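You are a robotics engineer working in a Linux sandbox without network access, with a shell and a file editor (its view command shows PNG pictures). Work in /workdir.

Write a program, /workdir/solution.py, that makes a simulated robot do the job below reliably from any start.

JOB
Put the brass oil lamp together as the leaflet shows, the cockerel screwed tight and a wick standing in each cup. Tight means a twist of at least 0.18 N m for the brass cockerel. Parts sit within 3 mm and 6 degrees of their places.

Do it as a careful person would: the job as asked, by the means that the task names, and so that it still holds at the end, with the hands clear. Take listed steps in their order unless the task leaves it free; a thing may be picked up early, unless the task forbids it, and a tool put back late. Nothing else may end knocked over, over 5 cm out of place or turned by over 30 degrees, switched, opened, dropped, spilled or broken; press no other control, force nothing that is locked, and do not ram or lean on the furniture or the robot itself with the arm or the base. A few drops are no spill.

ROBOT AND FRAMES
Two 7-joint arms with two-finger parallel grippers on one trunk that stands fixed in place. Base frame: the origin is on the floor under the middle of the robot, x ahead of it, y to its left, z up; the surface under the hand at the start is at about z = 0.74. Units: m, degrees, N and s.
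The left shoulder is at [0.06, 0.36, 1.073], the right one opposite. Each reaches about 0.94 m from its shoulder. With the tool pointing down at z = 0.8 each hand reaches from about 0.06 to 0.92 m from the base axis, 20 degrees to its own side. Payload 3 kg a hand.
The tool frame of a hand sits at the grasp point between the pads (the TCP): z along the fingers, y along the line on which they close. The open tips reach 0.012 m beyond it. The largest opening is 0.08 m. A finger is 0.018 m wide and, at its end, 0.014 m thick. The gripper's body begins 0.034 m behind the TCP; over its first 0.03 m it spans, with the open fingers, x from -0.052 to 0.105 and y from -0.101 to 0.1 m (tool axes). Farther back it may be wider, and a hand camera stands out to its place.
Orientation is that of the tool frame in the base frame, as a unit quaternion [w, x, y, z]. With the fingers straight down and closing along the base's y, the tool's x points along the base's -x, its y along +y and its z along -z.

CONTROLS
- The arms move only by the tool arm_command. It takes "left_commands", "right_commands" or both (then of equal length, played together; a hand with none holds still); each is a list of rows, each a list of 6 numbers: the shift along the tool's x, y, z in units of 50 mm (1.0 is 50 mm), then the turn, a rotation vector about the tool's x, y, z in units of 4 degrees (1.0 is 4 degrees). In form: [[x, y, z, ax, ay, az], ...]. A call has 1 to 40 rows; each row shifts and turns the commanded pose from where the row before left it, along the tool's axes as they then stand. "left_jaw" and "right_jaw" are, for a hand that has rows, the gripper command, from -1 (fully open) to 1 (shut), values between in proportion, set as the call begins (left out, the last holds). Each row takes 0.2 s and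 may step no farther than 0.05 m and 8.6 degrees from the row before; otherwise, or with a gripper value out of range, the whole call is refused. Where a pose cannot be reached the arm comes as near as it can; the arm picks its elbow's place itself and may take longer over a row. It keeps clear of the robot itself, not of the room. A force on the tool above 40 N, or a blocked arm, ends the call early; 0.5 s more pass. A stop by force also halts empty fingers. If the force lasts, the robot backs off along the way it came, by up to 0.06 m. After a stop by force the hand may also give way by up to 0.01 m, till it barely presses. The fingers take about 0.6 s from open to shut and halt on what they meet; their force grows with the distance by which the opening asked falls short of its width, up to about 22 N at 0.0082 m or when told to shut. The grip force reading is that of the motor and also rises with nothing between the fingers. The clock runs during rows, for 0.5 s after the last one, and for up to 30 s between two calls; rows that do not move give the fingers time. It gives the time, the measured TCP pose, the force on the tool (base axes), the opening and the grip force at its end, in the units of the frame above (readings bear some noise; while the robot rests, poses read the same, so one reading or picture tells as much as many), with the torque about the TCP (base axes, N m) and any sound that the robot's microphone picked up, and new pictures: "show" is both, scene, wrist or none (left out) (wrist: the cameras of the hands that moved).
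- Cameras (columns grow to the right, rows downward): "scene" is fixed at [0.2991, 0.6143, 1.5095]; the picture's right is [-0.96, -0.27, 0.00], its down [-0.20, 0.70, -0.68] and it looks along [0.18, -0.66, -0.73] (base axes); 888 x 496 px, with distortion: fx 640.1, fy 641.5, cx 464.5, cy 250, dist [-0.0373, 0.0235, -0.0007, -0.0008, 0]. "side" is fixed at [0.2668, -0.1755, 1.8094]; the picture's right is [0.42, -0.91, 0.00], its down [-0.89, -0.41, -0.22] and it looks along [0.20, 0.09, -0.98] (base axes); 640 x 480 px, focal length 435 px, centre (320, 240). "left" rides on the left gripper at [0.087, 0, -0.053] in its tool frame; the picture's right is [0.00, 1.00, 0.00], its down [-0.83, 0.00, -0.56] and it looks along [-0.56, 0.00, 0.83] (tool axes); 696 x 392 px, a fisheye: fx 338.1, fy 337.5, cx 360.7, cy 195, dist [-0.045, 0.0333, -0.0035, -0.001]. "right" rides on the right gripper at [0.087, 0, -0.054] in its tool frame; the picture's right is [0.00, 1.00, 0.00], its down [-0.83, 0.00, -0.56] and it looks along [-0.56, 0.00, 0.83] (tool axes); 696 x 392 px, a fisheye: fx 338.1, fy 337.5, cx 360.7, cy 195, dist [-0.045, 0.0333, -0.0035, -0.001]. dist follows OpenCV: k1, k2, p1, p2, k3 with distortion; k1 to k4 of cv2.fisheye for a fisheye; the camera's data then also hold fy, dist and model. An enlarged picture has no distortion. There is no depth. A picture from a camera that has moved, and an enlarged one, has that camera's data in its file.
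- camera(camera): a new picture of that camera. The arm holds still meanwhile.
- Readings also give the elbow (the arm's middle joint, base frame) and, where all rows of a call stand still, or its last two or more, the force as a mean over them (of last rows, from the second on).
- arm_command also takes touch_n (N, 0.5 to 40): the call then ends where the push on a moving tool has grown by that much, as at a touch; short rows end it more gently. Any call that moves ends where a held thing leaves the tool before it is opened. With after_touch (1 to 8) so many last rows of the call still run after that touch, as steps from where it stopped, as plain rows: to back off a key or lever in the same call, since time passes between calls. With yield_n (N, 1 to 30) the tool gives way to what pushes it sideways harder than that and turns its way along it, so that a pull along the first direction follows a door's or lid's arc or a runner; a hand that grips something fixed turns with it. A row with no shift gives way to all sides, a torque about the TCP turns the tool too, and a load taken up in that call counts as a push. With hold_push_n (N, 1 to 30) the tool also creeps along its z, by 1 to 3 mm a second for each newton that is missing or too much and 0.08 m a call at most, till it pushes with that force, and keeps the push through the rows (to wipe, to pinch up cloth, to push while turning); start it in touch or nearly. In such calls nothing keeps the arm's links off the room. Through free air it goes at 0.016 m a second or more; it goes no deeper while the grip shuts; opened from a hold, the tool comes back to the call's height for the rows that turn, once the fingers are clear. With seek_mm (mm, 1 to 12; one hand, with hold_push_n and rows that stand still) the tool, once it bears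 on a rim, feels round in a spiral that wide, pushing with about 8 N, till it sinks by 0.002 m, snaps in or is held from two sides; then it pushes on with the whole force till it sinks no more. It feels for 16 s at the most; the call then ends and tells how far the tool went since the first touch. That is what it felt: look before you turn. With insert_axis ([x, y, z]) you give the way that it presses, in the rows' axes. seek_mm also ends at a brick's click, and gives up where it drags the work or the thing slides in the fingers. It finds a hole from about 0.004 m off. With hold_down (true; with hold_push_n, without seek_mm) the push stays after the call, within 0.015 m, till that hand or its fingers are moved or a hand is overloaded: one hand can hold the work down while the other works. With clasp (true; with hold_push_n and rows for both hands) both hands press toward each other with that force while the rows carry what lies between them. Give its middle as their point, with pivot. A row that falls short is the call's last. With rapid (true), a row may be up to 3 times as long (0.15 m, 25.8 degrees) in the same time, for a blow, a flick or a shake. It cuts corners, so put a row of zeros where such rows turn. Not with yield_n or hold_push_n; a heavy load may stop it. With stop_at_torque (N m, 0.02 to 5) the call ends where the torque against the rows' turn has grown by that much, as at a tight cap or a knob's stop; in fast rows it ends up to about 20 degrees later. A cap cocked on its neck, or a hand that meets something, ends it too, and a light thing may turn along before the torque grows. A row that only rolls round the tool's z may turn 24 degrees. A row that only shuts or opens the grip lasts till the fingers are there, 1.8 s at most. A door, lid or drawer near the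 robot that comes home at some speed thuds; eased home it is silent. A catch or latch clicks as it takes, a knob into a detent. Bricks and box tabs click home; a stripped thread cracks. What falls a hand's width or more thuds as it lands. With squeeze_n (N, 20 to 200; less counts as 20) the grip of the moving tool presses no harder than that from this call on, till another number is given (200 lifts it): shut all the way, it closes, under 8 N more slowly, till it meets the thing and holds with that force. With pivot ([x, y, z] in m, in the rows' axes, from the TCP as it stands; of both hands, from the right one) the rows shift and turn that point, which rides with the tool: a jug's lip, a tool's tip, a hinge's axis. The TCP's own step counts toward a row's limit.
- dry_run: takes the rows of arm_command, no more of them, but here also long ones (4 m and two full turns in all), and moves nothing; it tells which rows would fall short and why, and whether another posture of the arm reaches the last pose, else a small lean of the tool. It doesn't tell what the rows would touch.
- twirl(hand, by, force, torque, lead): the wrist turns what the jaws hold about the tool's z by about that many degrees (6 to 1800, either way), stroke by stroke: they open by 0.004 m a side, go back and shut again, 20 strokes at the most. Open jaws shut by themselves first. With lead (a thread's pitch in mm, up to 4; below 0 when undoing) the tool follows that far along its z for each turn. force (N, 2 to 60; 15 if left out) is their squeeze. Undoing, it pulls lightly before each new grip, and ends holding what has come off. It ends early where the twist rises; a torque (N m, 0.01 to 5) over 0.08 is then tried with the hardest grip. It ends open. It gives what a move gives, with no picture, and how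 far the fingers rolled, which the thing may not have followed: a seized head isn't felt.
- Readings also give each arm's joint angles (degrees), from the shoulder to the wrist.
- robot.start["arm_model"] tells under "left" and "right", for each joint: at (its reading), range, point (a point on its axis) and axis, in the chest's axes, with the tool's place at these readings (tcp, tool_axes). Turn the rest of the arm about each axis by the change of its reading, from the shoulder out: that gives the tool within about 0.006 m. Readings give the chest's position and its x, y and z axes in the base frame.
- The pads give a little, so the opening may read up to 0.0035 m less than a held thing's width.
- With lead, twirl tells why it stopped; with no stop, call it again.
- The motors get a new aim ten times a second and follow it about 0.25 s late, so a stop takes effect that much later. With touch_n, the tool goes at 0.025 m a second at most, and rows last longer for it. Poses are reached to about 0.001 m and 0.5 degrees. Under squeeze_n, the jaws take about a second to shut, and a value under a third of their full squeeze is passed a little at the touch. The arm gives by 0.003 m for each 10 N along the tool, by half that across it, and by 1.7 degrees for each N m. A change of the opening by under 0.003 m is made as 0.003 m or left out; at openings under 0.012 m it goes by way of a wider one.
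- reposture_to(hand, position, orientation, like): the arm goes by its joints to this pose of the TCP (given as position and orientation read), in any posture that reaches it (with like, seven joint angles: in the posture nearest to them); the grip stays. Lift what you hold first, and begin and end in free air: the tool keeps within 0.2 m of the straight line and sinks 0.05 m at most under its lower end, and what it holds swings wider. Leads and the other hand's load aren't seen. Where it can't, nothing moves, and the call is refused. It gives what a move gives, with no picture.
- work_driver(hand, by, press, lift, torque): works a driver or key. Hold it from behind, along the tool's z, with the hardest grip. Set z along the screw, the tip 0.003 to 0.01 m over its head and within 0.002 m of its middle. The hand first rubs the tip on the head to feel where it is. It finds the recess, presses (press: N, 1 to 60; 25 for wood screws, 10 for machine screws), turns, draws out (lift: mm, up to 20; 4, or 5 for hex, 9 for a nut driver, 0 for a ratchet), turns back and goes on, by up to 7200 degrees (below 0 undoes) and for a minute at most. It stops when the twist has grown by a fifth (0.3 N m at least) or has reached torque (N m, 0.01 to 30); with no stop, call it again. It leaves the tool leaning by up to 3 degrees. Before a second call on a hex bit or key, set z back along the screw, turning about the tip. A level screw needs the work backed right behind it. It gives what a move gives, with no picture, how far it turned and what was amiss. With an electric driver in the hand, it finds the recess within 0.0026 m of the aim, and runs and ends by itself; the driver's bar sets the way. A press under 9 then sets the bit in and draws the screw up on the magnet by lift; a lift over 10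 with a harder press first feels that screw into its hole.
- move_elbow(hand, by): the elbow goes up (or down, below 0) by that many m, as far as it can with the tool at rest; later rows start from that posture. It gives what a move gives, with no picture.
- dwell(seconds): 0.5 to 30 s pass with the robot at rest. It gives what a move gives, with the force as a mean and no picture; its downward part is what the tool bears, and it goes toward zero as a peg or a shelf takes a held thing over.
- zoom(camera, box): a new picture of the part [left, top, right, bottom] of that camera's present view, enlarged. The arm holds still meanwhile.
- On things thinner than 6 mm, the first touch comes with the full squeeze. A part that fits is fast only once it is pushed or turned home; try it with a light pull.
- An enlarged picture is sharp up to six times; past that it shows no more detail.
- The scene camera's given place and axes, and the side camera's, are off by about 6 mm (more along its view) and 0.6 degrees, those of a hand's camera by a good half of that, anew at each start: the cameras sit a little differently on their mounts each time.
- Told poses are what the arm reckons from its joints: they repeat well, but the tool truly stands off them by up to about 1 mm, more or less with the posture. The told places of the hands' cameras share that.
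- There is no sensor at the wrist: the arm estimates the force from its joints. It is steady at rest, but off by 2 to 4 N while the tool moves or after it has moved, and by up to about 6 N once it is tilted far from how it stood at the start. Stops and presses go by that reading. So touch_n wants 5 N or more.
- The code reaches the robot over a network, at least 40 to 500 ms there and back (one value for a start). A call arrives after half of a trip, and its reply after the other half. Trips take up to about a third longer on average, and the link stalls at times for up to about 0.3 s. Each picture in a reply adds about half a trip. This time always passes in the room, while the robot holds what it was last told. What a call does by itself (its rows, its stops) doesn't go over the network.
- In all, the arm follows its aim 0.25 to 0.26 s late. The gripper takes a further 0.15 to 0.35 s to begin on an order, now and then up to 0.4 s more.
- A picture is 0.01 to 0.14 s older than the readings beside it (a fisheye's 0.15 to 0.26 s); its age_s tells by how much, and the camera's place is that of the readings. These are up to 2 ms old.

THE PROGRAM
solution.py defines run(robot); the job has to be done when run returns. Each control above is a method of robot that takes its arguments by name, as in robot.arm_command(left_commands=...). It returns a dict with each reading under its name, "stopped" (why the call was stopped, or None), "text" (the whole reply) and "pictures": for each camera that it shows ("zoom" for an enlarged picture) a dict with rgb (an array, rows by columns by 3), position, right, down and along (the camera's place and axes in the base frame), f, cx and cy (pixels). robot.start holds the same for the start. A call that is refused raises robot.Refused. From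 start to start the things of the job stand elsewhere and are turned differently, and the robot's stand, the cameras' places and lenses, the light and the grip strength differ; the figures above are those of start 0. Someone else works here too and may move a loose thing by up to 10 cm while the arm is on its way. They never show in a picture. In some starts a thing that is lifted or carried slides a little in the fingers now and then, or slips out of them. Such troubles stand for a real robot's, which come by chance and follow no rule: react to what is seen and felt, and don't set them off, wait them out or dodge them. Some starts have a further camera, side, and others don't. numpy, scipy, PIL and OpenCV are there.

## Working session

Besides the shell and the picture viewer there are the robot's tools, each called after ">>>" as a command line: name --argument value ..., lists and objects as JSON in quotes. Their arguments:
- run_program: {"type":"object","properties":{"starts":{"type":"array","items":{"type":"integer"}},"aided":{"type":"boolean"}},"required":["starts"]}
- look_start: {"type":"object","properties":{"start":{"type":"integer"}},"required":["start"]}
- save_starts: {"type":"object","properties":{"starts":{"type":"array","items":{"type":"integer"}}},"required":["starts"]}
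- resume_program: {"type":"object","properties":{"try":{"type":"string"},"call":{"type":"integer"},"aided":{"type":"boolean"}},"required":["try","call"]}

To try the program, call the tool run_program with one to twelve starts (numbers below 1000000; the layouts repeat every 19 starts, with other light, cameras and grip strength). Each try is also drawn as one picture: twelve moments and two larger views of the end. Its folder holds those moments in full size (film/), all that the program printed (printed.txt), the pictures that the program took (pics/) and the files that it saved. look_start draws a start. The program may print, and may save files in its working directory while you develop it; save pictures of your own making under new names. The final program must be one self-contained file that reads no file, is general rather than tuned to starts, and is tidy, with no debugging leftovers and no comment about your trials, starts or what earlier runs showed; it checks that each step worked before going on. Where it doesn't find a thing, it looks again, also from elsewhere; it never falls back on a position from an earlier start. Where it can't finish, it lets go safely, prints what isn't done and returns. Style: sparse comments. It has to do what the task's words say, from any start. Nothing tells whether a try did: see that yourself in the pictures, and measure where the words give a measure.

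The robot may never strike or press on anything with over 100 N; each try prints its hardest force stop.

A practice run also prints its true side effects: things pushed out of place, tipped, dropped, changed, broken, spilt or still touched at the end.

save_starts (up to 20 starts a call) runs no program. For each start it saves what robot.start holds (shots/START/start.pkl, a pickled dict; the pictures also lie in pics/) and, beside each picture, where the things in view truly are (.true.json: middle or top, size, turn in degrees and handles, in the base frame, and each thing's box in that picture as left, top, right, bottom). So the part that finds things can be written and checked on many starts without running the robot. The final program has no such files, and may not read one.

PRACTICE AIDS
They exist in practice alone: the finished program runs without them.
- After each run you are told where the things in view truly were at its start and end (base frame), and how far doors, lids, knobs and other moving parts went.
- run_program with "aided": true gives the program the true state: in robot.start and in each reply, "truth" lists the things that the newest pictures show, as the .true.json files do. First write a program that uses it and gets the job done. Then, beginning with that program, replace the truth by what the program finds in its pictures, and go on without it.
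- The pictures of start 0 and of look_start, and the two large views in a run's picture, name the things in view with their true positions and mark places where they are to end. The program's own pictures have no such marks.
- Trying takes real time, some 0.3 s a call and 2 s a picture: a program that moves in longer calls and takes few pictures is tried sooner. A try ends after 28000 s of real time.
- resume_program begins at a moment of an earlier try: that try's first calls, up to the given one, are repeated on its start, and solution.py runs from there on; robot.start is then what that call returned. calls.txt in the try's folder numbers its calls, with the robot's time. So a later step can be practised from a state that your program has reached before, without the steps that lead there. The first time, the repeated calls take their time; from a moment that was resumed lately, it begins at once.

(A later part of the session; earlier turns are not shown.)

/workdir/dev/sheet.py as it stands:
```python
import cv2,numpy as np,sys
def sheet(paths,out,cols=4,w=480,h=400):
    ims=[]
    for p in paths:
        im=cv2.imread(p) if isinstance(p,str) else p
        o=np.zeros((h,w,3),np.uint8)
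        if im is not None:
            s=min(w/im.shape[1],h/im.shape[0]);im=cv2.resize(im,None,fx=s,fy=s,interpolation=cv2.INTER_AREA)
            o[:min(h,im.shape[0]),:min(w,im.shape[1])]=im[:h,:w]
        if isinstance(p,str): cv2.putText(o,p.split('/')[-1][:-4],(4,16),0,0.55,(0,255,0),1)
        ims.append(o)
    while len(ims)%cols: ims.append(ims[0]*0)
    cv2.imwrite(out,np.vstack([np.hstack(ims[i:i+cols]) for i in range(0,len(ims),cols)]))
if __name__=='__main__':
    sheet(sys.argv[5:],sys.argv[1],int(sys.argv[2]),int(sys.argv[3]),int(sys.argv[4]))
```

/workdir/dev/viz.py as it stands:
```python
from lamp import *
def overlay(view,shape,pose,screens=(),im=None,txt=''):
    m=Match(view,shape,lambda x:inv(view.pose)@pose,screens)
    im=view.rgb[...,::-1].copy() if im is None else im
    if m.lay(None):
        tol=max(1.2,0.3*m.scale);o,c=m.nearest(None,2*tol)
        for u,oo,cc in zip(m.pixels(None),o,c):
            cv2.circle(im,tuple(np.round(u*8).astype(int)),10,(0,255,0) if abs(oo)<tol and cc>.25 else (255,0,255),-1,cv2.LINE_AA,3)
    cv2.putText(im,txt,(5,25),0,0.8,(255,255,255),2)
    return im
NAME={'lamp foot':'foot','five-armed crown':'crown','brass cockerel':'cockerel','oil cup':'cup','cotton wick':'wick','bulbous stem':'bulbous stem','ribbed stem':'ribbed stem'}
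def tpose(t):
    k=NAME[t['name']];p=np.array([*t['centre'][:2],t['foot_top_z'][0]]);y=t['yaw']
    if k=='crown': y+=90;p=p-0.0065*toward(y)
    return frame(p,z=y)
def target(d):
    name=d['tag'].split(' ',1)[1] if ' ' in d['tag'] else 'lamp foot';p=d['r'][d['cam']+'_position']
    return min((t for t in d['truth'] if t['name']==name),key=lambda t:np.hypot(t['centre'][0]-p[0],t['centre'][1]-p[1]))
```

```bash
cd /workdir; cat src/f_arms.py; cat dev/tail.py
```

```text
# ---------------------------------------------------------------- moving and looking

TRAVEL, LOOKOUT = 1.07, 1.045
PARKED = {hand: tool_at((0.36, 0.48 * side, 1.10), 0) for hand, side in SIDE.items()}
STILL = [0.0] * 6


class Setback(Exception):
    """A step did not go as planned."""


def overhead(hand, tool):
    """The tool at travelling height, drawn toward the shoulder as far as the arm needs."""
    high = shifted(tool, max(TRAVEL - tool[2, 3], 0) * UP)
    posture = Posture(hand, high)
    return shifted(high, 1.05 * min(STRETCH[1] - 0.03 - posture.stretch, 0) * toward(posture.outward))


def leg(hand, start, end):
    """Poses a row apart from start to end, turning the way round that the wrist allows."""
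    turn = Posture(hand, end).yaw - Posture(hand, start).yaw
    rest = Rotation.from_matrix((inv(start) @ frame(z=-turn) @ end)[:3, :3]).as_rotvec()
    way = end[:3, 3] - start[:3, 3]
    count = int(max(norm(way) / 0.045, np.hypot(turn, np.degrees(norm(rest))) / 7.8)) + 1
    poses = []
    for share in np.arange(1, count + 1) / count:
        poses.append(frame(z=turn * share) @ start @ twist([0, 0, 0, *(rest * share)]))
        poses[-1][:3, 3] = start[:3, 3] + way * share
    return poses


def route(hand, start, end):
    across = leg(hand, overhead(hand, start), overhead(hand, end))
    return [overhead(hand, pose) for pose in (start, *across[4:-2:5], end)] + [end]


def rows_through(poses):
    steps = [inv(a) @ b for a, b in zip(poses, poses[1:])]
    return [np.r_[step[:3, 3] / 0.05, Rotation.from_matrix(step[:3, :3]).as_rotvec(degrees=True) / 4].tolist()
            for step in steps]


def mismatch(a, b):
    step = inv(a) @ b
    return norm(step[:3, 3]), np.degrees(Rotation.from_matrix(step[:3, :3]).magnitude())


class Arms:
    def __init__(self, robot):
        self.robot, self.now = robot, robot.start
        self.mount = {hand: np.zeros(6) for hand in HANDS}
        self.camera = {}
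        self.loads = {}  # by hand: the part that it carries, in the tool's frame

    def tool(self, hand):
        pose = frame(self.now[f"{hand}_position"])
        pose[:3, :3] = Rotation.from_quat(np.roll(self.now[f"{hand}_orientation"], -1)).as_matrix()
        return pose

    def gap(self, hand):
        return self.now[f"{hand}_finger_gap"]

    def torque(self, hand):
        return self.now[f"{hand}_moment"][2]

    def in_the_way(self, hand):
        """What of its own the hand's camera sees."""
        load = self.loads.get(hand)
        return placed(fingers(self.gap(hand)) + (load.shape if load else []), self.tool(hand))

    def play(self, rows, gap=None, **options):
        """Plays each hand's rows and lets the arms settle; False if something stopped them."""
        count = max(map(len, rows.values())) + 1
        if gap is not None:
            options.update({f"{hand}_jaw": float(np.clip(1 - gap / 0.04, -1, 1)) for hand in rows})
        for first in range(0, count, 40):
            self.now = self.robot.arm_command(**options, **{
                f"{hand}_commands": (own + [STILL] * count)[:count][first:first + 40] for hand, own in rows.items()})
            if self.now["stopped"]:
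                return False
        return True

    def rows(self, hand, stops):
        poses = [self.tool(hand)]
        for stop in stops:
            poses += leg(hand, poses[-1], stop)
        return rows_through(poses)

    def reach(self, hand, *stops, within=0.002):
        """Goes slowly through the stops; False if a touch ends that short of the last."""
        return (self.play({hand: self.rows(hand, stops)}, touch_n=7)
                or mismatch(self.tool(hand), stops[-1])[0] < within)

    def go(self, hand, *stops, **options):
        if not self.play({hand: self.rows(hand, stops)}, **options):
            raise Setback(self.now["stopped"])
        distance, angle = mismatch(self.tool(hand), stops[-1])
        if distance > 0.012 or angle > 4:
            raise Setback(f"the {hand} arm fell short")

    def go_both(self, ends):
        if not self.play({hand: self.rows(hand, route(hand, self.tool(hand), end)) for hand, end in ends.items()}):
            raise Setback(self.now["stopped"])

    def jaws(self, hand, gap):
        self.play({hand: []}, gap)

    def park(self, hand):
        if apart(self.tool(hand), PARKED[hand]) > 0.02:
            self.go(hand, *route(hand, self.tool(hand), PARKED[hand]))

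    def make_way(self, hand):
        self.park(HANDS[hand == "left"])

    def travel(self, hand, end, gap=None):
        self.make_way(hand)
        self.go(hand, *route(hand, self.tool(hand), end)[:-1], gap=gap)
        sideways = toward(Posture(hand, self.tool(hand)).outward + 90)
        if abs((self.now[f"{hand}_elbow"] - SHOULDER[hand]) @ sideways) > 0.06:
            self.now = self.robot.move_elbow(hand=hand, by=0.3)
        self.go(hand, end)

    def reaches(self, hand, stops):
        self.make_way(hand)
        poses = [self.tool(hand), *route(hand, self.tool(hand), stops[0]), *stops[1:]]
        return "fall short" not in self.robot.dry_run(**{f"{hand}_commands": rows_through(poses)})["text"]

    def look(self, hand):
        self.now = self.now | self.robot.camera(camera=hand)
        view = View(self.now["pictures"][hand], self.mount[hand])
        self.camera[hand] = view, inv(self.tool(hand)) @ view.told
        return view

    def eye(self, hand, tool):
        return tool @ self.camera[hand][1] @ twist(self.mount[hand])

    def zoom(self, hand, shape, margin):
        view, points = self.camera[hand][0], corners_of(shape)
        points = np.vstack([points + margin * toward(side) for side in range(0, 360, 90)])
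        pixels = view.lens(carry(inv(self.eye(hand, self.tool(hand))), points))
        size = np.array(view.rgb.shape[1::-1])
        low, high = np.clip([pixels.min(0) - 6, pixels.max(0) + 6], 0, size)
        half = np.clip((high - low).max() / 2, 58, size[1] / 2 - 1)
        middle = np.clip((low + high) / 2, half, size - half)
        box = [int(v) for v in (*(middle - half), *(middle + half))]
        self.now = self.now | self.robot.zoom(camera=hand, box=box)
        return View(self.now["pictures"]["zoom"], self.mount[hand])

    def viewpoints(self, hand, point, tilts):
        """Poses high over the table from which the hand's camera faces the point, in the order of their roll."""
        poses = {}
        for yaw, tilt in itertools.product(range(0, 360, 15), tilts):
            tool = tool_at(LOOKOUT * UP, yaw, tilt)
            way, eye = self.eye(hand, tool)[:3, 2:].T
            tool = shifted(tool, point - eye - way * (point - eye)[2] / way[2])
            posture = Posture(hand, tool)
            if posture.roll_spare > 20 and STRETCH[0] + 0.06 < posture.stretch < STRETCH[1] - 0.025:
                poses.setdefault(yaw, tool)
        return sorted(poses.values(), key=lambda tool: Posture(hand, tool).yaw)


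# ================================================================ DEV ONLY
import time as _time, pickle as _pickle, traceback as _tb, sys as _sys
_LOG = open('log.txt', 'w'); _S = {'n': 0, 't': 0, 'truth': [], 'fits': [], 'known': [], 'set': [], 'job': None}
_NAME = {'lamp foot': 'foot', 'five-armed crown': 'crown', 'brass cockerel': 'cockerel', 'oil cup': 'cup', 'cotton wick': 'wick', 'bulbous stem': 'bulbous stem', 'ribbed stem': 'ribbed stem'}
def _log(*a): print(f"[{_S['n']} {_S['t']:.0f}s]", *a, file=_LOG, flush=True)
def _mm(v): return '(' + ' '.join('%.1f' % (x * 1000) for x in v) + ')'
def _p(T): return '(%.3f %.3f %.3f y%.0f t%.0f)' % (*T[:3, 3], yaw_of(T), np.degrees(np.arcsin(T[2, 0])))
def _near(kind, at):
    c = [t for t in _S['truth'] if _NAME.get(t['name']) == kind]
    if not c: return ''
    def base(t):
        p = np.array([*t['centre'][:2], t['foot_top_z'][0]])
        return p - 0.0065 * toward(t['yaw'] + 90) if kind == 'crown' else p
    t = min(c, key=lambda t: norm(base(t) - at))
    return f"err{_mm(at - base(t))} tilt{t['tilt']}"
class _Proxy:
    def __init__(s, r): s.r = r; s.start = r.start; s.Refused = r.Refused
    def __getattr__(s, name):
        def call(**kw):
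            _S['n'] += 1
            out = getattr(s.r, name)(**kw)
            _S['t'] = out.get('time', _S['t'])
            if name == 'move_elbow': _log('   elbow', kw['hand'], out[kw['hand'] + '_elbow'], out['stopped'] or '')
            if out.get('truth') and out.get('pictures'):
                _S['truth'] = out['truth']
                for t in out['truth']:
                    if t['name'] in _NAME and not any(k['name'] == t['name'] and norm(np.subtract(k['centre'], t['centre'])) < 0.003 and abs(k['tilt'] - t['tilt']) < 4 for k in _S['known']):
                        _S['known'].append(t)
                        if _S['n'] > 14 and (t['foot_top_z'][0] < 0.75 or (t['tilt'] > 4 and t['centre'][2] < 1.0)): _log('   TRUTH new', t['name'], t['centre'], 'tilt', t['tilt'], t['foot_top_z'])
            if name == 'arm_command':
                o = {k: v for k, v in kw.items() if 'commands' not in k and 'jaw' not in k}
                h = 'left' if 'left_commands' in kw else 'right'
                snd = [(k, v) for k, v in out.items() if 'sound' in k or 'hear' in k or 'micro' in k]
                if 'insert_axis' in o: del o['insert_axis']
                if out['stopped'] or 'seek_mm' in o or 'stop_at_torque' in o or snd:
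                    _log('   arm', h, o, out[h + '_position'], 'F', out[h + '_ft_force'], 'Mz', out[h + '_moment'][2], 'gap', out[h + '_finger_gap'], (out['stopped'] or '').split('): ')[-1][:40], snd or '', [l for l in out['text'].split('\n') if 'seek' in l or 'felt' in l] if 'seek_mm' in o else '')
            if name == 'dry_run' and 'fall short' in out['text']: _log('   dry', out['text'][:200])
            return out
        return call
def _kind(shape): return next((k for k, v in SHAPES.items() if len(v) == len(shape) and v[0][0] is shape[0][0]), 'lamp')
_locate = locate
def locate(view, shape, pose_of, spread, search, screens=(), blur_mm=0.8):
    pose, score = _locate(view, shape, pose_of, spread, search, screens, blur_mm)
    kind = _kind(shape)
    _S['fits'].append((_S['n'], kind, score, pose, pose_of(np.zeros(len(spread))), view.mount.copy(), [(_PIECES.index(p) if p in _PIECES else None, T) for p, T in screens], [(_PIECES.index(p), T) for p, T in shape]))
    return pose, score
_PIECES = list({id(p): p for v in SHAPES.values() for p, _ in v}.values())
_standing = standing
def standing(view, shape, pose, reach, screens=(), headings=None):
    t0 = _time.process_time(); out, score = _standing(view, shape, pose, reach, screens, headings)
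    kind = _kind(shape)
    _log(f"   fit {kind}{'' if lean(shape[0][1]) < 1 else '/%.0f' % lean(shape[0][1])} s={score:.2f} d{_mm((out - pose)[:2, 3])} turn {bearing((inv(pose) @ out)[:, 0]):.1f}", _near('foot' if kind == 'lamp' else kind, out[:3, 3]), '%.1fs' % (_time.process_time() - t0))
    return out, score
def _wrap(cls, name, before=None, after=None):
    f = getattr(cls, name); static = isinstance(cls.__dict__[name], staticmethod)
    def g(*a, **k):
        if before: _log(name, before(*a, **k))
        t0 = _time.process_time(); out = f(*a, **k)
        if after: _log('  ', name, '->', after(out, *a, **k), '%.1fs' % (_time.process_time() - t0))
        return out
    setattr(cls, name, staticmethod(g) if static else g)
_wrap(Handler, 'take', lambda s, w: f"{w.source.part.kind} {w.hand} ease {w.ease:.2f} {_p(w.take)} -> place {w.goal.place} {_p(w.leave)}")
_wrap(Handler, 'grasp', None, lambda o, s, h, k, T: f"gap {s.arms.gap(h)} off{_mm((s.arms.tool(h) - T)[:3, 3])} grip {s.arms.now[h + '_grip_force']}")
_cl = Handler.sight_load
def _sight_load(s, h):
    l = s.arms.loads[h]; p0 = l.pose.copy(); n = len(_S['fits']); o = _cl(s, h); T = s.arms.tool(h)
    _log('   load', l.kind, o, f"took d{_mm((l.pose - p0)[:3, 3])} sw {mismatch(l.pose, p0)[1]:.1f} {_near(l.kind, (T @ l.pose)[:3, 3])}", *[f"| s={F[2]:.2f} d{_mm((inv(T) @ F[3] - p0)[:3, 3])} sw {mismatch(inv(T) @ F[3], p0)[1]:.1f}" for F in _S['fits'][n:]])
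    return o
Handler.sight_load = _sight_load
_tu = Handler.turn
def _turn(s, h, axis, deg, per, **o):
    out = _tu(s, h, axis, deg, per, **o)
    if not o: _S.setdefault('steps', []).append('%.2f/%.1f' % (s.arms.torque(h), s.arms.gap(h) * 1000))
    return out
Handler.turn = _turn
_ts = Bench.take_stock
def _take_stock(s):
    _ts(s)
    if not _S.get('dumped'): _S['dumped'] = 1; _pickle.dump((s.lamp.pose, [(p.kind, p.pose) for p in s.loose], vars(s.planner.room)), open('state.pkl', 'wb'))
Bench.take_stock = _take_stock
_in = Job.inspect
def _inspect(s):
    o = _in(s)
    if o:
        h = max(HANDS, key=lambda h: apart(s.arms.tool(h), PARKED[h])); s.arms.look(h); T = [t for t in _S['truth'] if t['name'] in _NAME]
        c = np.array(next((t['centre'] for t in T if t['name'] == 'brass cockerel'), [0, 0, 0])); f = np.array(next((t['centre'] for t in T if t['name'] == 'lamp foot'), s.bench.lamp.pose[:3, 3]))
        cups = [t for t in T if t['name'] == 'oil cup']; wicks = [t for t in T if t['name'] == 'cotton wick']
        _log('END', *[f"{t['name'][-4:]} z{t['foot_top_z'][0]} t{t['tilt']}" for t in T if t not in cups + wicks],
             '| cups', *[f"r{norm((t['centre'] - f)[:2]) * 1000:.0f} z{t['foot_top_z'][0]} t{t['tilt']}," for t in cups],
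             '| wicks', *[f"d{min([norm(np.subtract(t['centre'], k['centre'])[:2]) for k in cups] or [0]) * 1000:.1f} z{t['foot_top_z'][0]} t{t['tilt']}," for t in wicks])
    return o
Job.inspect = _inspect
_wrap(Bench, 'still_there', None, lambda o, s, h, p: f"{p.kind} s={_S['fits'][-1][2]:.2f} d{_mm(((inv(s.arms.tool(h)) @ (_S['fits'][-1][3] - p.pose)))[:3, 3])}")
_wrap(Handler, 'lower', None, lambda o, s, h, T, *a, **k: f"off{_mm((s.arms.tool(h) - T)[:3, 3])} F {s.arms.now[h + '_ft_force']} gap {s.arms.gap(h)}")
_wrap(Handler, 'tighten', None, lambda o, s, h, a, k: f"{o} slack {k:.2f} " + ' '.join(_S.pop('steps')))
_wrap(Handler, 'move_foot', lambda s, h, T, spot: f"{h} {_p(T)} -> {spot}")
_wrap(Bench, 'calibrate', None, lambda o, s, h: f"{h} {_mm(s.arms.mount[h][:3])} {np.degrees(s.arms.mount[h][3:]).round(2)} " + _near('foot', s.lamp.pose[:3, 3]))
_wrap(Bench, 'find_loose', None, lambda o, s, ov: f"{o} " + ' '.join(f"{p.kind[:3]}{'/%.0f' % lean(p.rest) if p.fallen else ''}:{p.strength:.2f}({p.pose[0, 3]:.3f},{p.pose[1, 3]:.3f})" for p in s.loose))
_wrap(Bench, 'examine', None, lambda o, s, h, p: f"{p} {o and round(apart(o.pose, s.lamp.part(p).pose) * 1000, 1)}")
_wrap(Job, 'site_at', None, lambda o, s, spot, w, l: f"{spot.round(3)} {o and round(bearing(o.pose[:, 0]))}")
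_wrap(Job, 'way_aside', None, lambda o, s, p, site: f"{p.kind} {p.pose[:2, 3].round(3)} {o and (round(o.ease, 2), o.goal.part.pose[:2, 3].round(2))}")
_wrap(Planner, 'best_way', None, lambda o, *a: o and round(o.ease, 2))
_wrap(Job, 'build', None, lambda o, s: _S.update(done=o) or o)
def _init(s, *a):
    Exception.__init__(s, *a); _log('SETBACK', *a); _S['set'].append(a[0][:60])
    if len(_S['set']) > _MAX_SETBACKS: raise SystemError('too many setbacks')
Setback.__init__ = _init
_MAX_SETBACKS = 5
_run = run
def run(robot):
    try:
        _run(_Proxy(robot))
    except Exception:
        _log(_tb.format_exc()[-900:]); print(_tb.format_exc()[-60:])
    _pickle.dump(_S['fits'], open('fits.pkl', 'wb'))
    print('DONE' if _S.get('done') else 'FAILED', _S['n'], 'calls', _S['t'], 's')
```

```bash
cd /workdir; for s in 6 10 11 12 15 16 18; do echo "== $s"; grep -E "END|SETBACK|tighten ->" runs/013_start$s/log.txt | cut -c1-420; tail -1 runs/013_start$s/log.txt | cut -c1-40; done
```

```text
== 6
[198 365s]    tighten -> False slack -0.03 0.14/7.8 0.13/7.8 0.31/7.8 0.28/7.8 0.14/7.8 0.12/7.8 0.09/7.8 0.10/7.8 0.17/7.8 0.16/7.8 0.0s
[219 407s]    tighten -> False slack 0.02 0.08/7.8 0.09/7.8 0.14/7.8 0.08/7.8 0.03/7.8 0.09/7.8 0.13/7.8 0.03/7.8 0.07/7.8 -0.02/7.8 0.0s
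[241 456s]    tighten -> True slack -0.03 0.23/7.8 0.27/7.8 0.40/7.8 0.40/7.8 0.33/7.8 0.51/7.8 0.0s
[315 576s] SETBACK the cup has moved
[481 808s] END foot z0.74 t0 stem z0.79 t0 rown z0.846 t0 stem z0.868 t0 erel z0.91 t0 | cups r65 z0.845 t0, r66 z0.845 t0, r66 z0.845 t0, r66 z0.845 t0, r66 z0.845 t0, | wicks d1.0 z0.856 t0, d1.4 z0.856 t0, d1.4 z0.856 t0, d1.0 z0.856 t0, d1.0 z0.856 t0,
[481 808s]    build -> True 14.6s
== 10
[218 422s]    tighten -> True slack -0.12 0.12/7.8 0.04/7.8 0.07/7.8 0.17/7.8 0.34/7.8 0.27/7.8 0.18/7.8 0.28/8.1 0.35/8.1 0.43/8.4 0.0s
[451 729s] END foot z0.74 t0 stem z0.79 t0 rown z0.846 t0 stem z0.868 t0 erel z0.91 t0 | cups r66 z0.845 t0, r65 z0.845 t0, r67 z0.845 t0, r67 z0.845 t0, r66 z0.845 t0, | wicks d0.0 z0.856 t0, d1.0 z0.856 t0, d0.0 z0.856 t0, d1.4 z0.856 t0, d1.4 z0.856 t0,
[451 729s]    build -> True 58.0s
== 11
[102 172s] SETBACK the crown has moved
[131 218s] SETBACK stopped in row 4 (left hand): the held thing left the tool; the commanded pose is now the measured one
[255 458s] SETBACK the fingers lost the cockerel
[302 544s]    tighten -> True slack 0.03 0.32/7.7 0.32/7.7 0.27/7.7 0.35/7.7 0.48/7.7 0.61/7.7 0.0s
[482 786s] SETBACK stopped in row 6 (left hand): the held thing left the tool; the commanded pose is now the measured one
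[569 890s] END foot z0.74 t0 stem z0.79 t0 rown z0.846 t0 stem z0.868 t0 erel z0.91 t0 | cups r66 z0.845 t0, r66 z0.845 t0, r66 z0.845 t0, r66 z0.845 t0, r66 z0.845 t0, | wicks d1.0 z0.856 t0, d1.4 z0.856 t0, d1.0 z0.856 t0, d0.0 z0.856 t0, d1.0 z0.856 t0,
[569 890s]    build -> True 8.9s
== 12
[183 433s]    tighten -> True slack -0.02 0.33/7.8 0.21/7.8 0.22/7.8 0.39/8.0 0.43/8.5 0.49/9.0 0.0s
[376 756s] SETBACK the wick has moved
[444 865s] END foot z0.74 t0 stem z0.79 t0 rown z0.846 t0 stem z0.868 t0 erel z0.91 t0 | cups r65 z0.845 t0, r64 z0.845 t0, r66 z0.845 t0, r67 z0.845 t0, r65 z0.845 t0, | wicks d1.0 z0.856 t0, d1.4 z0.856 t0, d1.4 z0.856 t0, d0.0 z0.856 t0, d1.0 z0.856 t0,
[444 865s]    build -> True 7.5s
== 15
[201 382s]    tighten -> True slack 0.07 0.39/8.0 0.40/8.0 0.25/8.0 0.43/8.0 0.53/8.3 0.40/8.6 0.48/9.3 0.41/9.9 0.0s
[398 655s] SETBACK the wick does not go down
[472 756s] END foot z0.74 t0 stem z0.79 t0 rown z0.846 t0 stem z0.868 t0 erel z0.91 t0 | cups r66 z0.845 t0, r66 z0.845 t0, r66 z0.845 t0, r66 z0.845 t0, r65 z0.845 t0, | wicks d0.0 z0.856 t0, d1.0 z0.856 t0, d1.0 z0.856 t0, d0.0 z0.856 t0, d1.0 z0.856 t0,
[472 756s]    build -> True 7.9s
== 16
[188 376s]    tighten -> False slack -0.26 -0.05/7.8 -0.10/7.8 0.03/7.8 0.02/7.8 0.02/7.8 0.09/7.8 0.10/7.8 0.20/7.8 0.08/7.8 0.08/7.8 0.0s
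[190 379s]    tighten -> True slack -0.26 0.28/7.8 0.0s
[408 668s] END foot z0.74 t0 stem z0.79 t0 rown z0.846 t0 stem z0.868 t0 erel z0.91 t0 | cups r65 z0.845 t0, r67 z0.845 t0, r66 z0.845 t0, r66 z0.845 t0, r65 z0.845 t0, | wicks d1.0 z0.856 t0, d1.4 z0.856 t0, d1.0 z0.856 t0, d0.0 z0.856 t0, d1.0 z0.856 t0,
[408 668s]    build -> True 37.1s
== 18
[184 360s]    tighten -> True slack 0.04 0.36/8.0 0.38/8.0 0.45/8.0 0.47/8.4 0.50/9.1 0.54/9.5 0.52/10.1 0.0s
[197 376s] SETBACK the cup has moved
[419 676s] END foot z0.74 t0 stem z0.79 t0 rown z0.846 t0 stem z0.868 t0 erel z0.91 t0 | cups r66 z0.845 t0, r67 z0.845 t0, r66 z0.845 t0, r67 z0.845 t0, r67 z0.845 t0, | wicks d0.0 z0.856 t0, d1.0 z0.856 t0, d1.4 z0.856 t0, d0.0 z0.856 t0, d1.0 z0.856 t0,
[419 676s]    build -> True 17.7s
```

```bash
cd /workdir; for s in 8 13; do echo "== $s"; grep -B7 -A1 "wick does not go down" runs/013_start$s/log.txt | cut -c1-260 | head -42; done
```

```text
== 8
[350 568s] take wick right ease 0.84 (0.708 -0.321 0.772 y-60 t-24) -> place 11 (0.661 0.040 0.888 y-27 t-24)
[353 575s]    fit wick s=0.96 d(-1.0 1.9) turn 0.0 err(-0.8 0.3 -0.0) tilt0 0.1s
[355 576s]    still_there -> wick s=0.85 d(0.6 -0.6 -0.0) 0.1s
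[357 579s]    grasp -> gap 0.0046 off(0.0 -0.3 -0.5) grip 32.5 0.1s
[361 585s]    load wick True took d(-0.2 -0.4 -0.5) sw 0.0 err(-1.1 0.2 0.4) tilt1 | s=0.65 d(-0.2 -0.4 -0.5) sw 0.0 | s=0.76 d(1.5 -0.4 -1.8) sw 1.5
[362 585s]    fit cup s=0.89 d(0.7 1.7) turn 0.0 err(-0.6 -0.0 0.0) tilt0 0.1s
[364 588s]    arm right {'touch_n': 7} [0.6615, 0.0437, 0.9064] F [0.9, 1.1, 2.9] Mz -0.03 gap 0.0046 the force on the tool changed by as much  
[365 589s] SETBACK the wick does not go down
[371 597s]    load wick True took d(0.0 0.0 0.0) sw 0.0 err(-0.6 -1.8 0.9) tilt2 | s=0.80 d(0.0 0.0 0.0) sw 0.0 | s=0.86 d(1.4 0.1 -0.9) sw 0.1
--
[424 689s]    elbow left [0.0291, 0.3219, 1.3959] 
[426 691s]    fit wick s=0.95 d(1.4 0.4) turn 0.0 err(0.3 -0.3 -0.0) tilt0 0.1s
[428 692s]    still_there -> wick s=0.87 d(0.6 0.5 -1.1) 0.1s
[430 695s]    grasp -> gap 0.0046 off(-0.2 0.0 -0.1) grip 32.4 0.1s
[434 701s]    load wick True took d(-0.5 0.5 -1.0) sw 0.0 err(1.1 1.1 0.9) tilt1 | s=0.68 d(-0.5 0.5 -1.0) sw 0.0 | s=0.78 d(1.9 0.5 -2.4) sw 0.8
[435 701s]    fit cup s=0.88 d(1.2 2.4) turn -0.0 err(1.2 0.8 0.0) tilt0 0.1s
[437 704s]    arm left {'touch_n': 7} [0.6629, 0.042, 0.9035] F [-1.1, 1.3, 2.3] Mz 0.1 gap 0.0046 the force on the tool changed by as much  
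[438 705s] SETBACK the wick does not go down
[444 712s]    load wick True took d(-0.1 0.1 -0.2) sw 0.0 err(1.2 -0.1 1.1) tilt0 | s=0.71 d(-0.1 0.1 -0.2) sw 0.0 | s=0.78 d(1.8 0.1 -1.2) sw 0.1
--
[469 755s]    elbow left [0.0002, 0.3341, 1.3932] 
[471 757s]    fit wick s=0.97 d(2.7 1.1) turn 0.0 err(0.3 -0.7 0.0) tilt0 0.1s
[473 758s]    still_there -> wick s=0.89 d(1.5 1.0 -0.6) 0.1s
[475 761s]    grasp -> gap 0.0046 off(-0.0 -0.1 0.9) grip 31.6 0.1s
[479 767s]    load wick True took d(-0.3 0.2 -0.5) sw 0.0 err(0.5 0.9 0.2) tilt1 | s=0.66 d(-0.3 0.2 -0.5) sw 0.0 | s=0.79 d(1.1 0.3 -2.0) sw 0.2
[480 767s]    fit cup s=0.83 d(0.2 1.4) turn -0.0 err(1.1 1.0 0.0) tilt0 0.1s
[482 770s]    arm left {'touch_n': 7} [0.6615, 0.0415, 0.9043] F [0.2, -0.2, 0.0] Mz 0.08 gap 0.0046 the force on the tool changed by as much  
[483 771s] SETBACK the wick does not go down
[489 778s]    load wick True took d(-0.1 0.2 -0.2) sw 0.0 err(0.6 0.2 1.3) tilt1 | s=0.72 d(-0.1 0.2 -0.2) sw 0.0 | s=0.81 d(1.1 0.2 -0.9) sw 0.7
--
[515 824s]    elbow left [0.0259, 0.3612, 1.398] 
[517 826s]    fit wick s=0.98 d(2.1 3.0) turn 0.0 err(0.2 1.4 0.0) tilt0 0.1s
[519 827s]    still_there -> wick s=0.88 d(0.3 0.2 -1.1) 0.1s
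[521 830s]    grasp -> gap 0.0046 off(-0.1 -0.1 0.1) grip 31.5 0.1s
[525 836s]    load wick True took d(-0.4 0.5 -0.7) sw 0.0 err(0.8 2.9 0.6) tilt1 | s=0.76 d(-0.4 0.5 -0.7) sw 0.0 | s=0.76 d(0.1 0.5 -1.1) sw 1.1
[526 836s]    fit cup s=0.85 d(0.9 2.0) turn 0.0 err(0.5 1.1 -0.0) tilt0 0.1s
[528 839s]    arm left {'touch_n': 7} [0.6626, 0.0428, 0.9042] F [-1.0, 1.8, 1.0] Mz 0.08 gap 0.0046 the force on the tool changed by as much  
[529 840s] SETBACK the wick does not go down
[535 847s]    load wick True took d(0.0 -0.1 0.0) sw 0.0 err(0.4 1.7 1.4) tilt1 | s=0.78 d(0.0 -0.1 0.0) sw 0.0 | s=0.86 d(0.4 -0.1 -0.2) sw 0.4
--
[558 885s] take wick left ease 1.08 (0.449 -0.002 0.772 y-60 t-30) -> place 11 (0.662 0.041 0.888 y-87 t-30)
[561 890s]    fit wick s=0.98 d(2.1 0.6) turn 0.0 err(1.0 0.3 -0.0) tilt0 0.1s
== 13
[436 726s]    fit wick s=0.99 d(-0.9 2.8) turn 0.0 err(-1.5 2.8 0.0) tilt0 0.1s
[438 728s]    still_there -> wick s=0.83 d(-0.3 0.4 0.1) 0.1s
[440 731s]    grasp -> gap 0.0046 off(0.4 -0.3 -0.2) grip 40.7 0.1s
[443 737s]    elbow left [0.1418, 0.2799, 1.3791] 
[445 738s]    load wick True took d(-0.4 0.4 -0.8) sw 0.0 err(-1.6 3.0 0.9) tilt1 | s=0.75 d(-0.4 0.4 -0.8) sw 0.0 | s=0.76 d(0.3 0.3 -1.3) sw 0.9
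[446 738s]    fit cup s=0.88 d(2.1 0.6) turn 0.0 err(-1.1 1.8 0.0) tilt0 0.1s
[448 741s]    arm left {'touch_n': 7} [0.6109, 0.0336, 0.9074] F [1.6, -1.2, 4.1] Mz -0.11 gap 0.0046 the force on the tool changed by as much  
[449 742s] SETBACK the wick does not go down
[454 748s]    elbow left [0.075, 0.3992, 1.397] 
--
[499 812s] take wick right ease 0.66 (0.562 -0.362 0.772 y-60 t-24) -> place 11 (0.610 0.035 0.888 y-27 t-24)
[502 819s]    fit wick s=0.97 d(1.9 0.0) turn 0.0 err(0.6 -0.1 0.0) tilt0 0.1s
[504 820s]    still_there -> wick s=0.87 d(1.1 -0.4 -0.9) 0.1s
[506 823s]    grasp -> gap 0.0046 off(-0.2 0.0 0.7) grip 40.4 0.1s
[510 829s]    load wick True took d(2.0 -0.1 -2.2) sw 1.2 err(-2.2 0.7 0.7) tilt1 | s=0.62 d(0.0 0.1 0.0) sw 0.0 | s=0.78 d(2.0 -0.1 -2.2) sw 1.2
[511 829s]    fit cup s=0.89 d(0.3 -2.0) turn 0.0 err(-1.1 0.6 -0.0) tilt0 0.1s
[513 832s]    arm right {'touch_n': 7} [0.6125, 0.0312, 0.9077] F [2.5, 2.0, 4.9] Mz -0.01 gap 0.0046 the force on the tool changed by as much  
[514 833s] SETBACK the wick does not go down
[520 841s]    load wick True took d(-0.2 0.3 -0.5) sw 0.0 err(-2.7 -0.8 1.6) tilt3 | s=0.74 d(-0.2 0.3 -0.5) sw 0.0 | s=0.81 d(-1.1 0.3 0.1) sw 1.6
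```

```bash
cd /workdir; sed -n '/^\[33[0-9] /,/^\[425 /p' runs/013_start8/log.txt | cut -c1-230 | head -70; grep -E "^ *(363|364|365)" runs/013_start8/calls.txt | cut -c1-600
```

```text
[331 548s] take wick right ease 1.08 (0.631 -0.127 0.772 y45 t-30) -> place 12 (0.618 -0.020 0.888 y45 t-30)
[334 552s]    fit wick s=0.97 d(-1.5 -0.6) turn 0.0 err(-1.5 -2.2 0.0) tilt0 0.1s
[336 554s]    still_there -> wick s=0.93 d(0.1 -0.1 -0.7) 0.1s
[338 557s]    grasp -> gap 0.0046 off(0.5 0.7 0.3) grip 32.1 0.1s
[342 562s]    load wick True took d(-0.1 -0.1 -0.2) sw 0.0 err(-1.9 -2.7 -0.0) tilt0 | s=0.87 d(-0.1 -0.1 -0.2) sw 0.0 | s=0.88 d(-0.0 -0.1 -0.3) sw 0.5
[343 562s]    fit cup s=0.85 d(-2.2 -2.1) turn -0.0 err(-0.6 -1.5 0.0) tilt0 0.1s
[345 565s]    lower -> off(0.2 0.1 0.6) F [-0.2, -0.4, 1.3] gap 0.0046 0.0s
[348 568s]    fit cup s=0.83 d(-0.3 -0.0) turn -0.0 err(-0.9 -1.5 0.0) tilt0 0.1s
[348 568s]    fit wick s=0.95 d(1.3 1.4) turn -0.0 err(-0.6 -1.1 0.0) tilt0 0.0s
[348 568s]    examine -> 12 1.9 0.1s
[348 568s]    best_way -> 0.84 0.4s
[350 568s] take wick right ease 0.84 (0.708 -0.321 0.772 y-60 t-24) -> place 11 (0.661 0.040 0.888 y-27 t-24)
[353 575s]    fit wick s=0.96 d(-1.0 1.9) turn 0.0 err(-0.8 0.3 -0.0) tilt0 0.1s
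[355 576s]    still_there -> wick s=0.85 d(0.6 -0.6 -0.0) 0.1s
[357 579s]    grasp -> gap 0.0046 off(0.0 -0.3 -0.5) grip 32.5 0.1s
[361 585s]    load wick True took d(-0.2 -0.4 -0.5) sw 0.0 err(-1.1 0.2 0.4) tilt1 | s=0.65 d(-0.2 -0.4 -0.5) sw 0.0 | s=0.76 d(1.5 -0.4 -1.8) sw 1.5
[362 585s]    fit cup s=0.89 d(0.7 1.7) turn 0.0 err(-0.6 -0.0 0.0) tilt0 0.1s
[364 588s]    arm right {'touch_n': 7} [0.6615, 0.0437, 0.9064] F [0.9, 1.1, 2.9] Mz -0.03 gap 0.0046 the force on the tool changed by as much  
[365 589s] SETBACK the wick does not go down
[371 597s]    load wick True took d(0.0 0.0 0.0) sw 0.0 err(-0.6 -1.8 0.9) tilt2 | s=0.80 d(0.0 0.0 0.0) sw 0.0 | s=0.86 d(1.4 0.1 -0.9) sw 0.1
[373 601s]    arm right {'touch_n': 7} [0.4504, 0.0006, 0.7715] F [0.0, 0.1, 2.2] Mz 0.23 gap 0.0046 the force on the tool changed by as much  
[373 601s]    lower -> off(0.5 0.2 -0.0) F [0.0, 0.1, 2.2] gap 0.0046 0.0s
[377 608s]    TRUTH new cotton wick [0.451, 0.002, 0.757] tilt 0 [0.74, 0.774]
[391 625s]    fit lamp s=0.60 d(-1.5 -1.9) turn -0.1 err(0.1 -1.8 0.0) tilt0 2.2s
[391 625s]    find_loose -> True wic:0.90(0.450,0.000) wic:0.87(0.554,-0.342) wic/90:0.77(0.585,0.460) 4.9s
[391 625s]    best_way -> 1.08 0.2s
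[394 638s] take wick left ease 1.08 (0.450 0.000 0.772 y-60 t-24) -> place 11 (0.662 0.040 0.888 y-72 t-24)
[396 642s]    elbow left [0.0021, 0.311, 1.391] 
[398 644s]    fit wick s=0.97 d(2.5 1.8) turn 0.0 err(1.0 0.1 0.0) tilt0 0.1s
[400 646s]    TRUTH new cotton wick [0.422, -0.044, 0.757] tilt 0 [0.74, 0.774]
[400 646s]    still_there -> wick s=0.14 d(0.2 -0.1 0.1) 0.1s
[400 646s] SETBACK the wick has moved
[419 670s]    fit lamp s=0.59 d(5.5 -1.3) turn 0.0 err(0.3 -1.3 0.0) tilt0 2.2s
[419 670s]    find_loose -> True wic:0.91(0.421,-0.045) wic:0.86(0.554,-0.342) wic/90:0.79(0.587,0.382) 5.4s
[419 670s]    best_way -> 1.08 0.2s
[422 684s] take wick left ease 1.08 (0.421 -0.045 0.772 y-75 t-24) -> place 11 (0.662 0.040 0.888 y-72 t-24)
[424 689s]    elbow left [0.0291, 0.3219, 1.3959] 
[426 691s]    fit wick s=0.95 d(1.4 0.4) turn 0.0 err(0.3 -0.3 -0.0) tilt0 0.1s
[428 692s]    still_there -> wick s=0.87 d(0.6 0.5 -1.1) 0.1s
[430 695s]    grasp -> gap 0.0046 off(-0.2 0.0 -0.1) grip 32.4 0.1s
[434 701s]    load wick True took d(-0.5 0.5 -1.0) sw 0.0 err(1.1 1.1 0.9) tilt1 | s=0.68 d(-0.5 0.5 -1.0) sw 0.0 | s=0.78 d(1.9 0.5 -2.4) sw 0.8
[435 701s]    fit cup s=0.88 d(1.2 2.4) turn -0.0 err(1.2 0.8 0.0) tilt0 0.1s
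[437 704s]    arm left {'touch_n': 7} [0.6629, 0.042, 0.9035] F [-1.1, 1.3, 2.3] Mz 0.1 gap 0.0046 the force on the tool changed by as much  
[438 705s] SETBACK the wick does not go down
[444 712s]    load wick True took d(-0.1 0.1 -0.2) sw 0.0 err(1.2 -0.1 1.1) tilt0 | s=0.71 d(-0.1 0.1 -0.2) sw 0.0 | s=0.78 d(1.8 0.1 -1.2) sw 0.1
[446 715s]    lower -> off(-0.1 -0.7 1.2) F [-0.1, -1.4, -0.8] gap 0.0046 0.0s
[464 738s]    fit lamp s=0.61 d(1.2 2.8) turn 0.1 err(0.3 -1.1 0.0) tilt0 2.1s
[464 738s]    find_loose -> True wic:0.88(0.447,-0.002) wic:0.87(0.554,-0.342) wic/90:0.75(0.581,0.382) 4.1s
[464 738s]    best_way -> 1.08 0.3s
[467 750s] take wick left ease 1.08 (0.447 -0.002 0.772 y-60 t-30) -> place 11 (0.662 0.041 0.888 y-57 t-30)
[469 755s]    elbow left [0.0002, 0.3341, 1.3932] 
[471 757s]    fit wick s=0.97 d(2.7 1.1) turn 0.0 err(0.3 -0.7 0.0) tilt0 0.1s
[473 758s]    still_there -> wick s=0.89 d(1.5 1.0 -0.6) 0.1s
[475 761s]    grasp -> gap 0.0046 off(-0.0 -0.1 0.9) grip 31.6 0.1s
[479 767s]    load wick True took d(-0.3 0.2 -0.5) sw 0.0 err(0.5 0.9 0.2) tilt1 | s=0.66 d(-0.3 0.2 -0.5) sw 0.0 | s=0.79 d(1.1 0.3 -2.0) sw 0.2
[480 767s]    fit cup s=0.83 d(0.2 1.4) turn -0.0 err(1.1 1.0 0.0) tilt0 0.1s
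[482 770s]    arm left {'touch_n': 7} [0.6615, 0.0415, 0.9043] F [0.2, -0.2, 0.0] Mz 0.08 gap 0.0046 the force on the tool changed by as much  
[483 771s] SETBACK the wick does not go down
[489 778s]    load wick True took d(-0.1 0.2 -0.2) sw 0.0 err(0.6 0.2 1.3) tilt1 | s=0.72 d(-0.1 0.2 -0.2) sw 0.0 | s=0.81 d(1.1 0.2 -0.9) sw 0.7
[491 781s]    lower -> off(0.6 -0.1 0.6) F [-1.4, -1.7, -1.3] gap 0.0046 0.0s
[495 788s]    TRUTH new cotton wick [0.45, -0.001, 0.757] tilt 0 [0.74, 0.774]
[508 805s]    elbow right [0.261, -0.271, 1.315] 
[510 806s]    fit lamp s=0.60 d(-0.8 -3.7) turn -0.1 err(0.0 -1.7 -0.0) tilt0 2.0s
[510 806s]    find_loose -> True wic:0.90(0.448,-0.003) wic:0.86(0.555,-0.342) wic/108:0.76(0.587,0.378) 4.7s
[510 806s]    best_way -> 1.08 0.3s
[513 819s] take wick left ease 1.08 (0.448 -0.003 0.772 y-60 t-30) -> place 11 (0.662 0.040 0.888 y-72 t-30)
[515 824s]    elbow left [0.0259, 0.3612, 1.398] 
[517 826s]    fit wick s=0.98 d(2.1 3.0) turn 0.0 err(0.2 1.4 0.0) tilt0 0.1s
[519 827s]    still_there -> wick s=0.88 d(0.3 0.2 -1.1) 0.1s
[521 830s]    grasp -> gap 0.0046 off(-0.1 -0.1 0.1) grip 31.5 0.1s
363 586.8 s arm_command
364 588.0 s arm_command
365 589.0 s arm_command
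```

```bash
cd /workdir; cat dev/show.py; python3 dev/show.py 013_start8 361 362 435
```

```text
"""show.py run call[:idx] ... -> dev/a.jpg overlay of best fit at that call"""
import sys,pickle,json,glob
sys.path.insert(0,'/workdir/dev')
from viz import *
from sheet import sheet
PIECES=list({id(p): p for v in SHAPES.values() for p, _ in v}.values())
def picture(run,n):
    calls=[int(l.split()[0]) for l in open(f'/workdir/runs/{run}/calls.txt') if l.split()[-1] in ('zoom','camera')]
    files=sorted((f for f in glob.glob(f'/workdir/runs/{run}/pics/*.png') if '/000_' not in f),key=lambda f:int(f.split('/')[-1].split('_')[0]))
    f=files[calls.index(n)]
    d=json.load(open(f[:-3]+'json'));d['rgb']=cv2.imread(f)[...,::-1].copy();return d
def fits(run): return pickle.load(open(f'/workdir/runs/{run}/fits.pkl','rb'))
def unpack(run,F):
    n,kind,score,pose,pose0,mount,scr,shape=F[:8]
    return View(picture(run,n),mount),[(PIECES[i],T) for i,T in shape],pose,[(PIECES[i],T) for i,T in scr if i is not None]
if __name__=='__main__':
    ims=[];run=None
    for a in sys.argv[1:]:
        if 'start' in a: run=a;FF=fits(run);continue
        n,*k=a.split(':');C=[F for F in FF if F[0]==int(n) and (not k or F[1].startswith(k[0]))]
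        if not C: ims.append(picture(run,int(n))['rgb'][...,::-1].copy());continue
        F=max(C,key=lambda F:F[2]);ims.append(overlay(*unpack(run,F),txt=f'{n} {F[1]} {F[2]:.2f}'))
    sheet(ims,'/workdir/dev/a.jpg',min(len(ims),3),520,520)
```

View /workdir/dev/a.jpg

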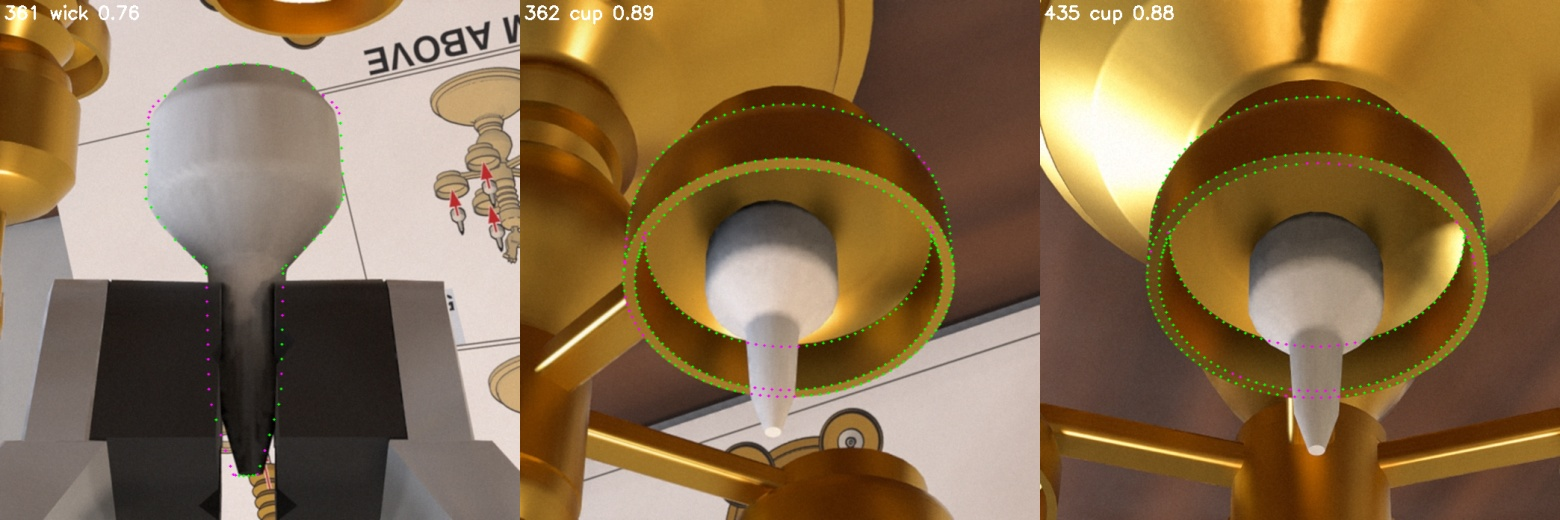

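```bash
cd /workdir; for s in 8 7 13 17 15; do echo "== $s"; grep -E "take wick|examine -> 1[0-4]|SETBACK|fit wick.*turn -?0.0 err.*|load wick" runs/013_start$s/log.txt | grep -B3 -A2 -E "examine -> 1[0-4] ([2-9]\.|None|[1-9][0-9])" | cut -c1-200 | head -24; done
```

```text
== 8
[314 526s]    fit wick s=0.96 d(2.4 3.8) turn 0.0 err(1.7 1.8 0.0) tilt0 0.1s
[322 537s]    load wick True took d(1.1 0.7 -1.8) sw 1.5 err(0.1 3.6 1.1) tilt1 | s=0.61 d(-0.3 0.7 -0.7) sw 0.0 | s=0.80 d(1.1 0.7 -1.8) sw 1.5
[328 543s]    fit wick s=0.98 d(0.3 -2.9) turn 0.0 err(1.5 0.5 0.0) tilt0 0.0s
[328 543s]    examine -> 11 2.9 0.2s
[331 548s] take wick right ease 1.08 (0.631 -0.127 0.772 y45 t-30) -> place 12 (0.618 -0.020 0.888 y45 t-30)
[334 552s]    fit wick s=0.97 d(-1.5 -0.6) turn 0.0 err(-1.5 -2.2 0.0) tilt0 0.1s
== 7
[477 867s]    fit wick s=0.97 d(-1.8 0.6) turn 0.0 err(-0.9 0.7 0.0) tilt0 0.1s
[485 877s]    load wick True took d(2.1 -0.4 -1.8) sw 1.1 err(-1.4 -2.9 0.4) tilt1 | s=0.63 d(0.2 -0.4 0.3) sw 0.0 | s=0.91 d(2.1 -0.4 -1.8) sw 1.1
[491 883s]    fit wick s=0.97 d(1.6 1.8) turn -0.0 err(0.0 -0.2 0.0) tilt0 0.0s
[491 883s]    examine -> 13 2.4 0.2s
[494 888s] take wick left ease 1.09 (0.438 -0.176 0.772 y-75 t-24) -> place 12 (0.565 -0.033 0.888 y-0 t-24)
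[497 894s]    fit wick s=0.99 d(-0.5 2.1) turn 0.0 err(-0.8 1.0 0.0) tilt0 0.1s
[505 905s]    load wick True took d(1.6 0.3 -2.1) sw 1.4 err(-4.1 -0.3 1.3) tilt1 | s=0.67 d(-0.3 0.3 -0.7) sw 0.0 | s=0.85 d(1.6 0.3 -2.1) sw 1.4
[511 911s]    fit wick s=0.98 d(3.4 0.5) turn 0.0 err(-0.9 -0.1 0.0) tilt0 0.0s
[511 911s]    examine -> 12 3.5 0.2s
[513 911s] take wick left ease 1.09 (0.420 0.031 0.772 y-60 t-24) -> place 12 (0.565 -0.033 0.888 y-0 t-24)
[516 917s]    fit wick s=0.98 d(-0.2 0.4) turn 0.0 err(-1.0 0.0 0.0) tilt0 0.1s
== 13
[375 646s]    fit wick s=0.96 d(1.6 2.3) turn 0.0 err(-0.0 1.9 0.0) tilt0 0.1s
[383 656s]    load wick True took d(1.8 0.3 -2.2) sw 3.2 err(-1.4 3.8 1.3) tilt1 | s=0.71 d(-0.2 0.2 -0.5) sw 0.0 | s=0.86 d(1.8 0.3 -2.2) sw 3.2
[389 662s]    fit wick s=0.96 d(1.4 -2.9) turn 0.0 err(-0.7 -0.2 0.0) tilt0 0.0s
[389 662s]    examine -> 11 3.2 0.2s
[392 667s] take wick right ease 1.11 (0.635 -0.312 0.772 y-30 t-24) -> place 12 (0.564 -0.030 0.888 y0 t-24)
[395 672s]    fit wick s=0.98 d(0.7 -0.4) turn 0.0 err(0.1 -0.5 0.0) tilt0 0.1s
== 17
[446 963s]    fit wick s=0.96 d(2.2 2.0) turn 0.0 err(-0.1 0.7 0.0) tilt0 0.1s
[454 978s]    load wick True took d(1.2 0.3 -1.9) sw 0.5 err(2.3 1.1 0.3) tilt0 | s=0.71 d(-0.5 0.3 -0.9) sw 0.0 | s=0.91 d(1.2 0.3 -1.9) sw 0.5
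[460 986s]    fit wick s=0.93 d(-1.8 -2.1) turn 0.0 err(0.5 -1.0 -0.0) tilt0 0.0s
[460 986s]    examine -> 10 2.8 0.1s
[463 993s] take wick right ease 1.08 (0.544 -0.179 0.772 y45 t-30) -> place 14 (0.600 -0.133 0.888 y-267 t-30)
[467 1002s]    fit wick s=0.90 d(2.2 0.6) turn 0.0 err(0.1 -0.4 0.0) tilt0 0.1s
== 15
[430 707s]    fit wick s=0.94 d(-0.2 2.9) turn 0.0 err(-0.6 2.5 -0.0) tilt0 0.1s
[438 718s]    load wick True took d(1.9 -0.4 -1.8) sw 0.6 err(-0.4 -0.6 1.2) tilt1 | s=0.60 d(0.1 -0.5 0.2) sw 0.0 | s=0.77 d(1.9 -0.4 -1.8) sw 0.6
[444 724s]    fit wick s=0.89 d(-0.8 2.5) turn -0.0 err(-0.6 3.0 0.0) tilt0 0.0s
[444 724s]    examine -> 14 2.7 0.2s
[446 724s] take wick right ease 0.62 (0.642 0.106 0.888 y70 t-24) -> place 14 (0.643 0.103 0.888 y-230 t-24)
[449 728s]    fit wick s=0.98 d(0.0 -1.1) turn -0.0 err(-0.6 1.8 0.0) tilt0 0.1s
```

```bash
cd /workdir; cat > dev/wickstat.py <<'E'
import re,sys,glob,numpy as np
rows=[]
for f in sorted(glob.glob('runs/%s_start*/log.txt'%sys.argv[1])):
    L=open(f).read().split('\n')
    for i,l in enumerate(L):
        m=re.search(r'examine -> (1[0-4]) ([\d.]+)',l)
        if m and 'fit wick' in L[i-1] and 'fit cup' in L[i-2]:
            w=re.search(r'd\((\S+) (\S+)\).*err\((\S+) (\S+) ',L[i-1]);c=re.search(r'err\((\S+) (\S+) ',L[i-2])
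            if w and c:
                d=np.array([float(w[1]),float(w[2])]);ew=np.array([float(w[3]),float(w[4])]);ec=np.array([float(c[1]),float(c[2])])
                rows.append((np.hypot(*d),np.hypot(*(d-ew+ec)),np.hypot(*(ew-ec))))
r=np.array(rows);print(len(r));print('seen off',np.percentile(r[:,0],[50,80,90,95,99,100]).round(1));print('true off (mm-rounded)',np.percentile(r[:,1],[50,80,90,95,99,100]).round(1));print('err',np.percentile(r[:,2],[50,80,90,95,99,100]).round(1))
E
python3 dev/wickstat.py 013; ls runs/013_start8/ runs/013_start8/pics | head -20
```

```text
90
seen off [0.8 1.4 1.9 2.7 3.2 3.4]
true off (mm-rounded) [1.  1.4 1.6 2.1 2.9 3. ]
err [0.5 0.8 0.9 1.  1.1 1.1]
runs/013_start8/:
calls.txt
film
film.png
fits.pkl
log.txt
pics
printed.txt
solution.py
state.pkl

runs/013_start8/pics:
000_left.json
000_left.png
000_right.json
000_right.png
000_scene.json
000_scene.png
000_side.json
000_side.png
```

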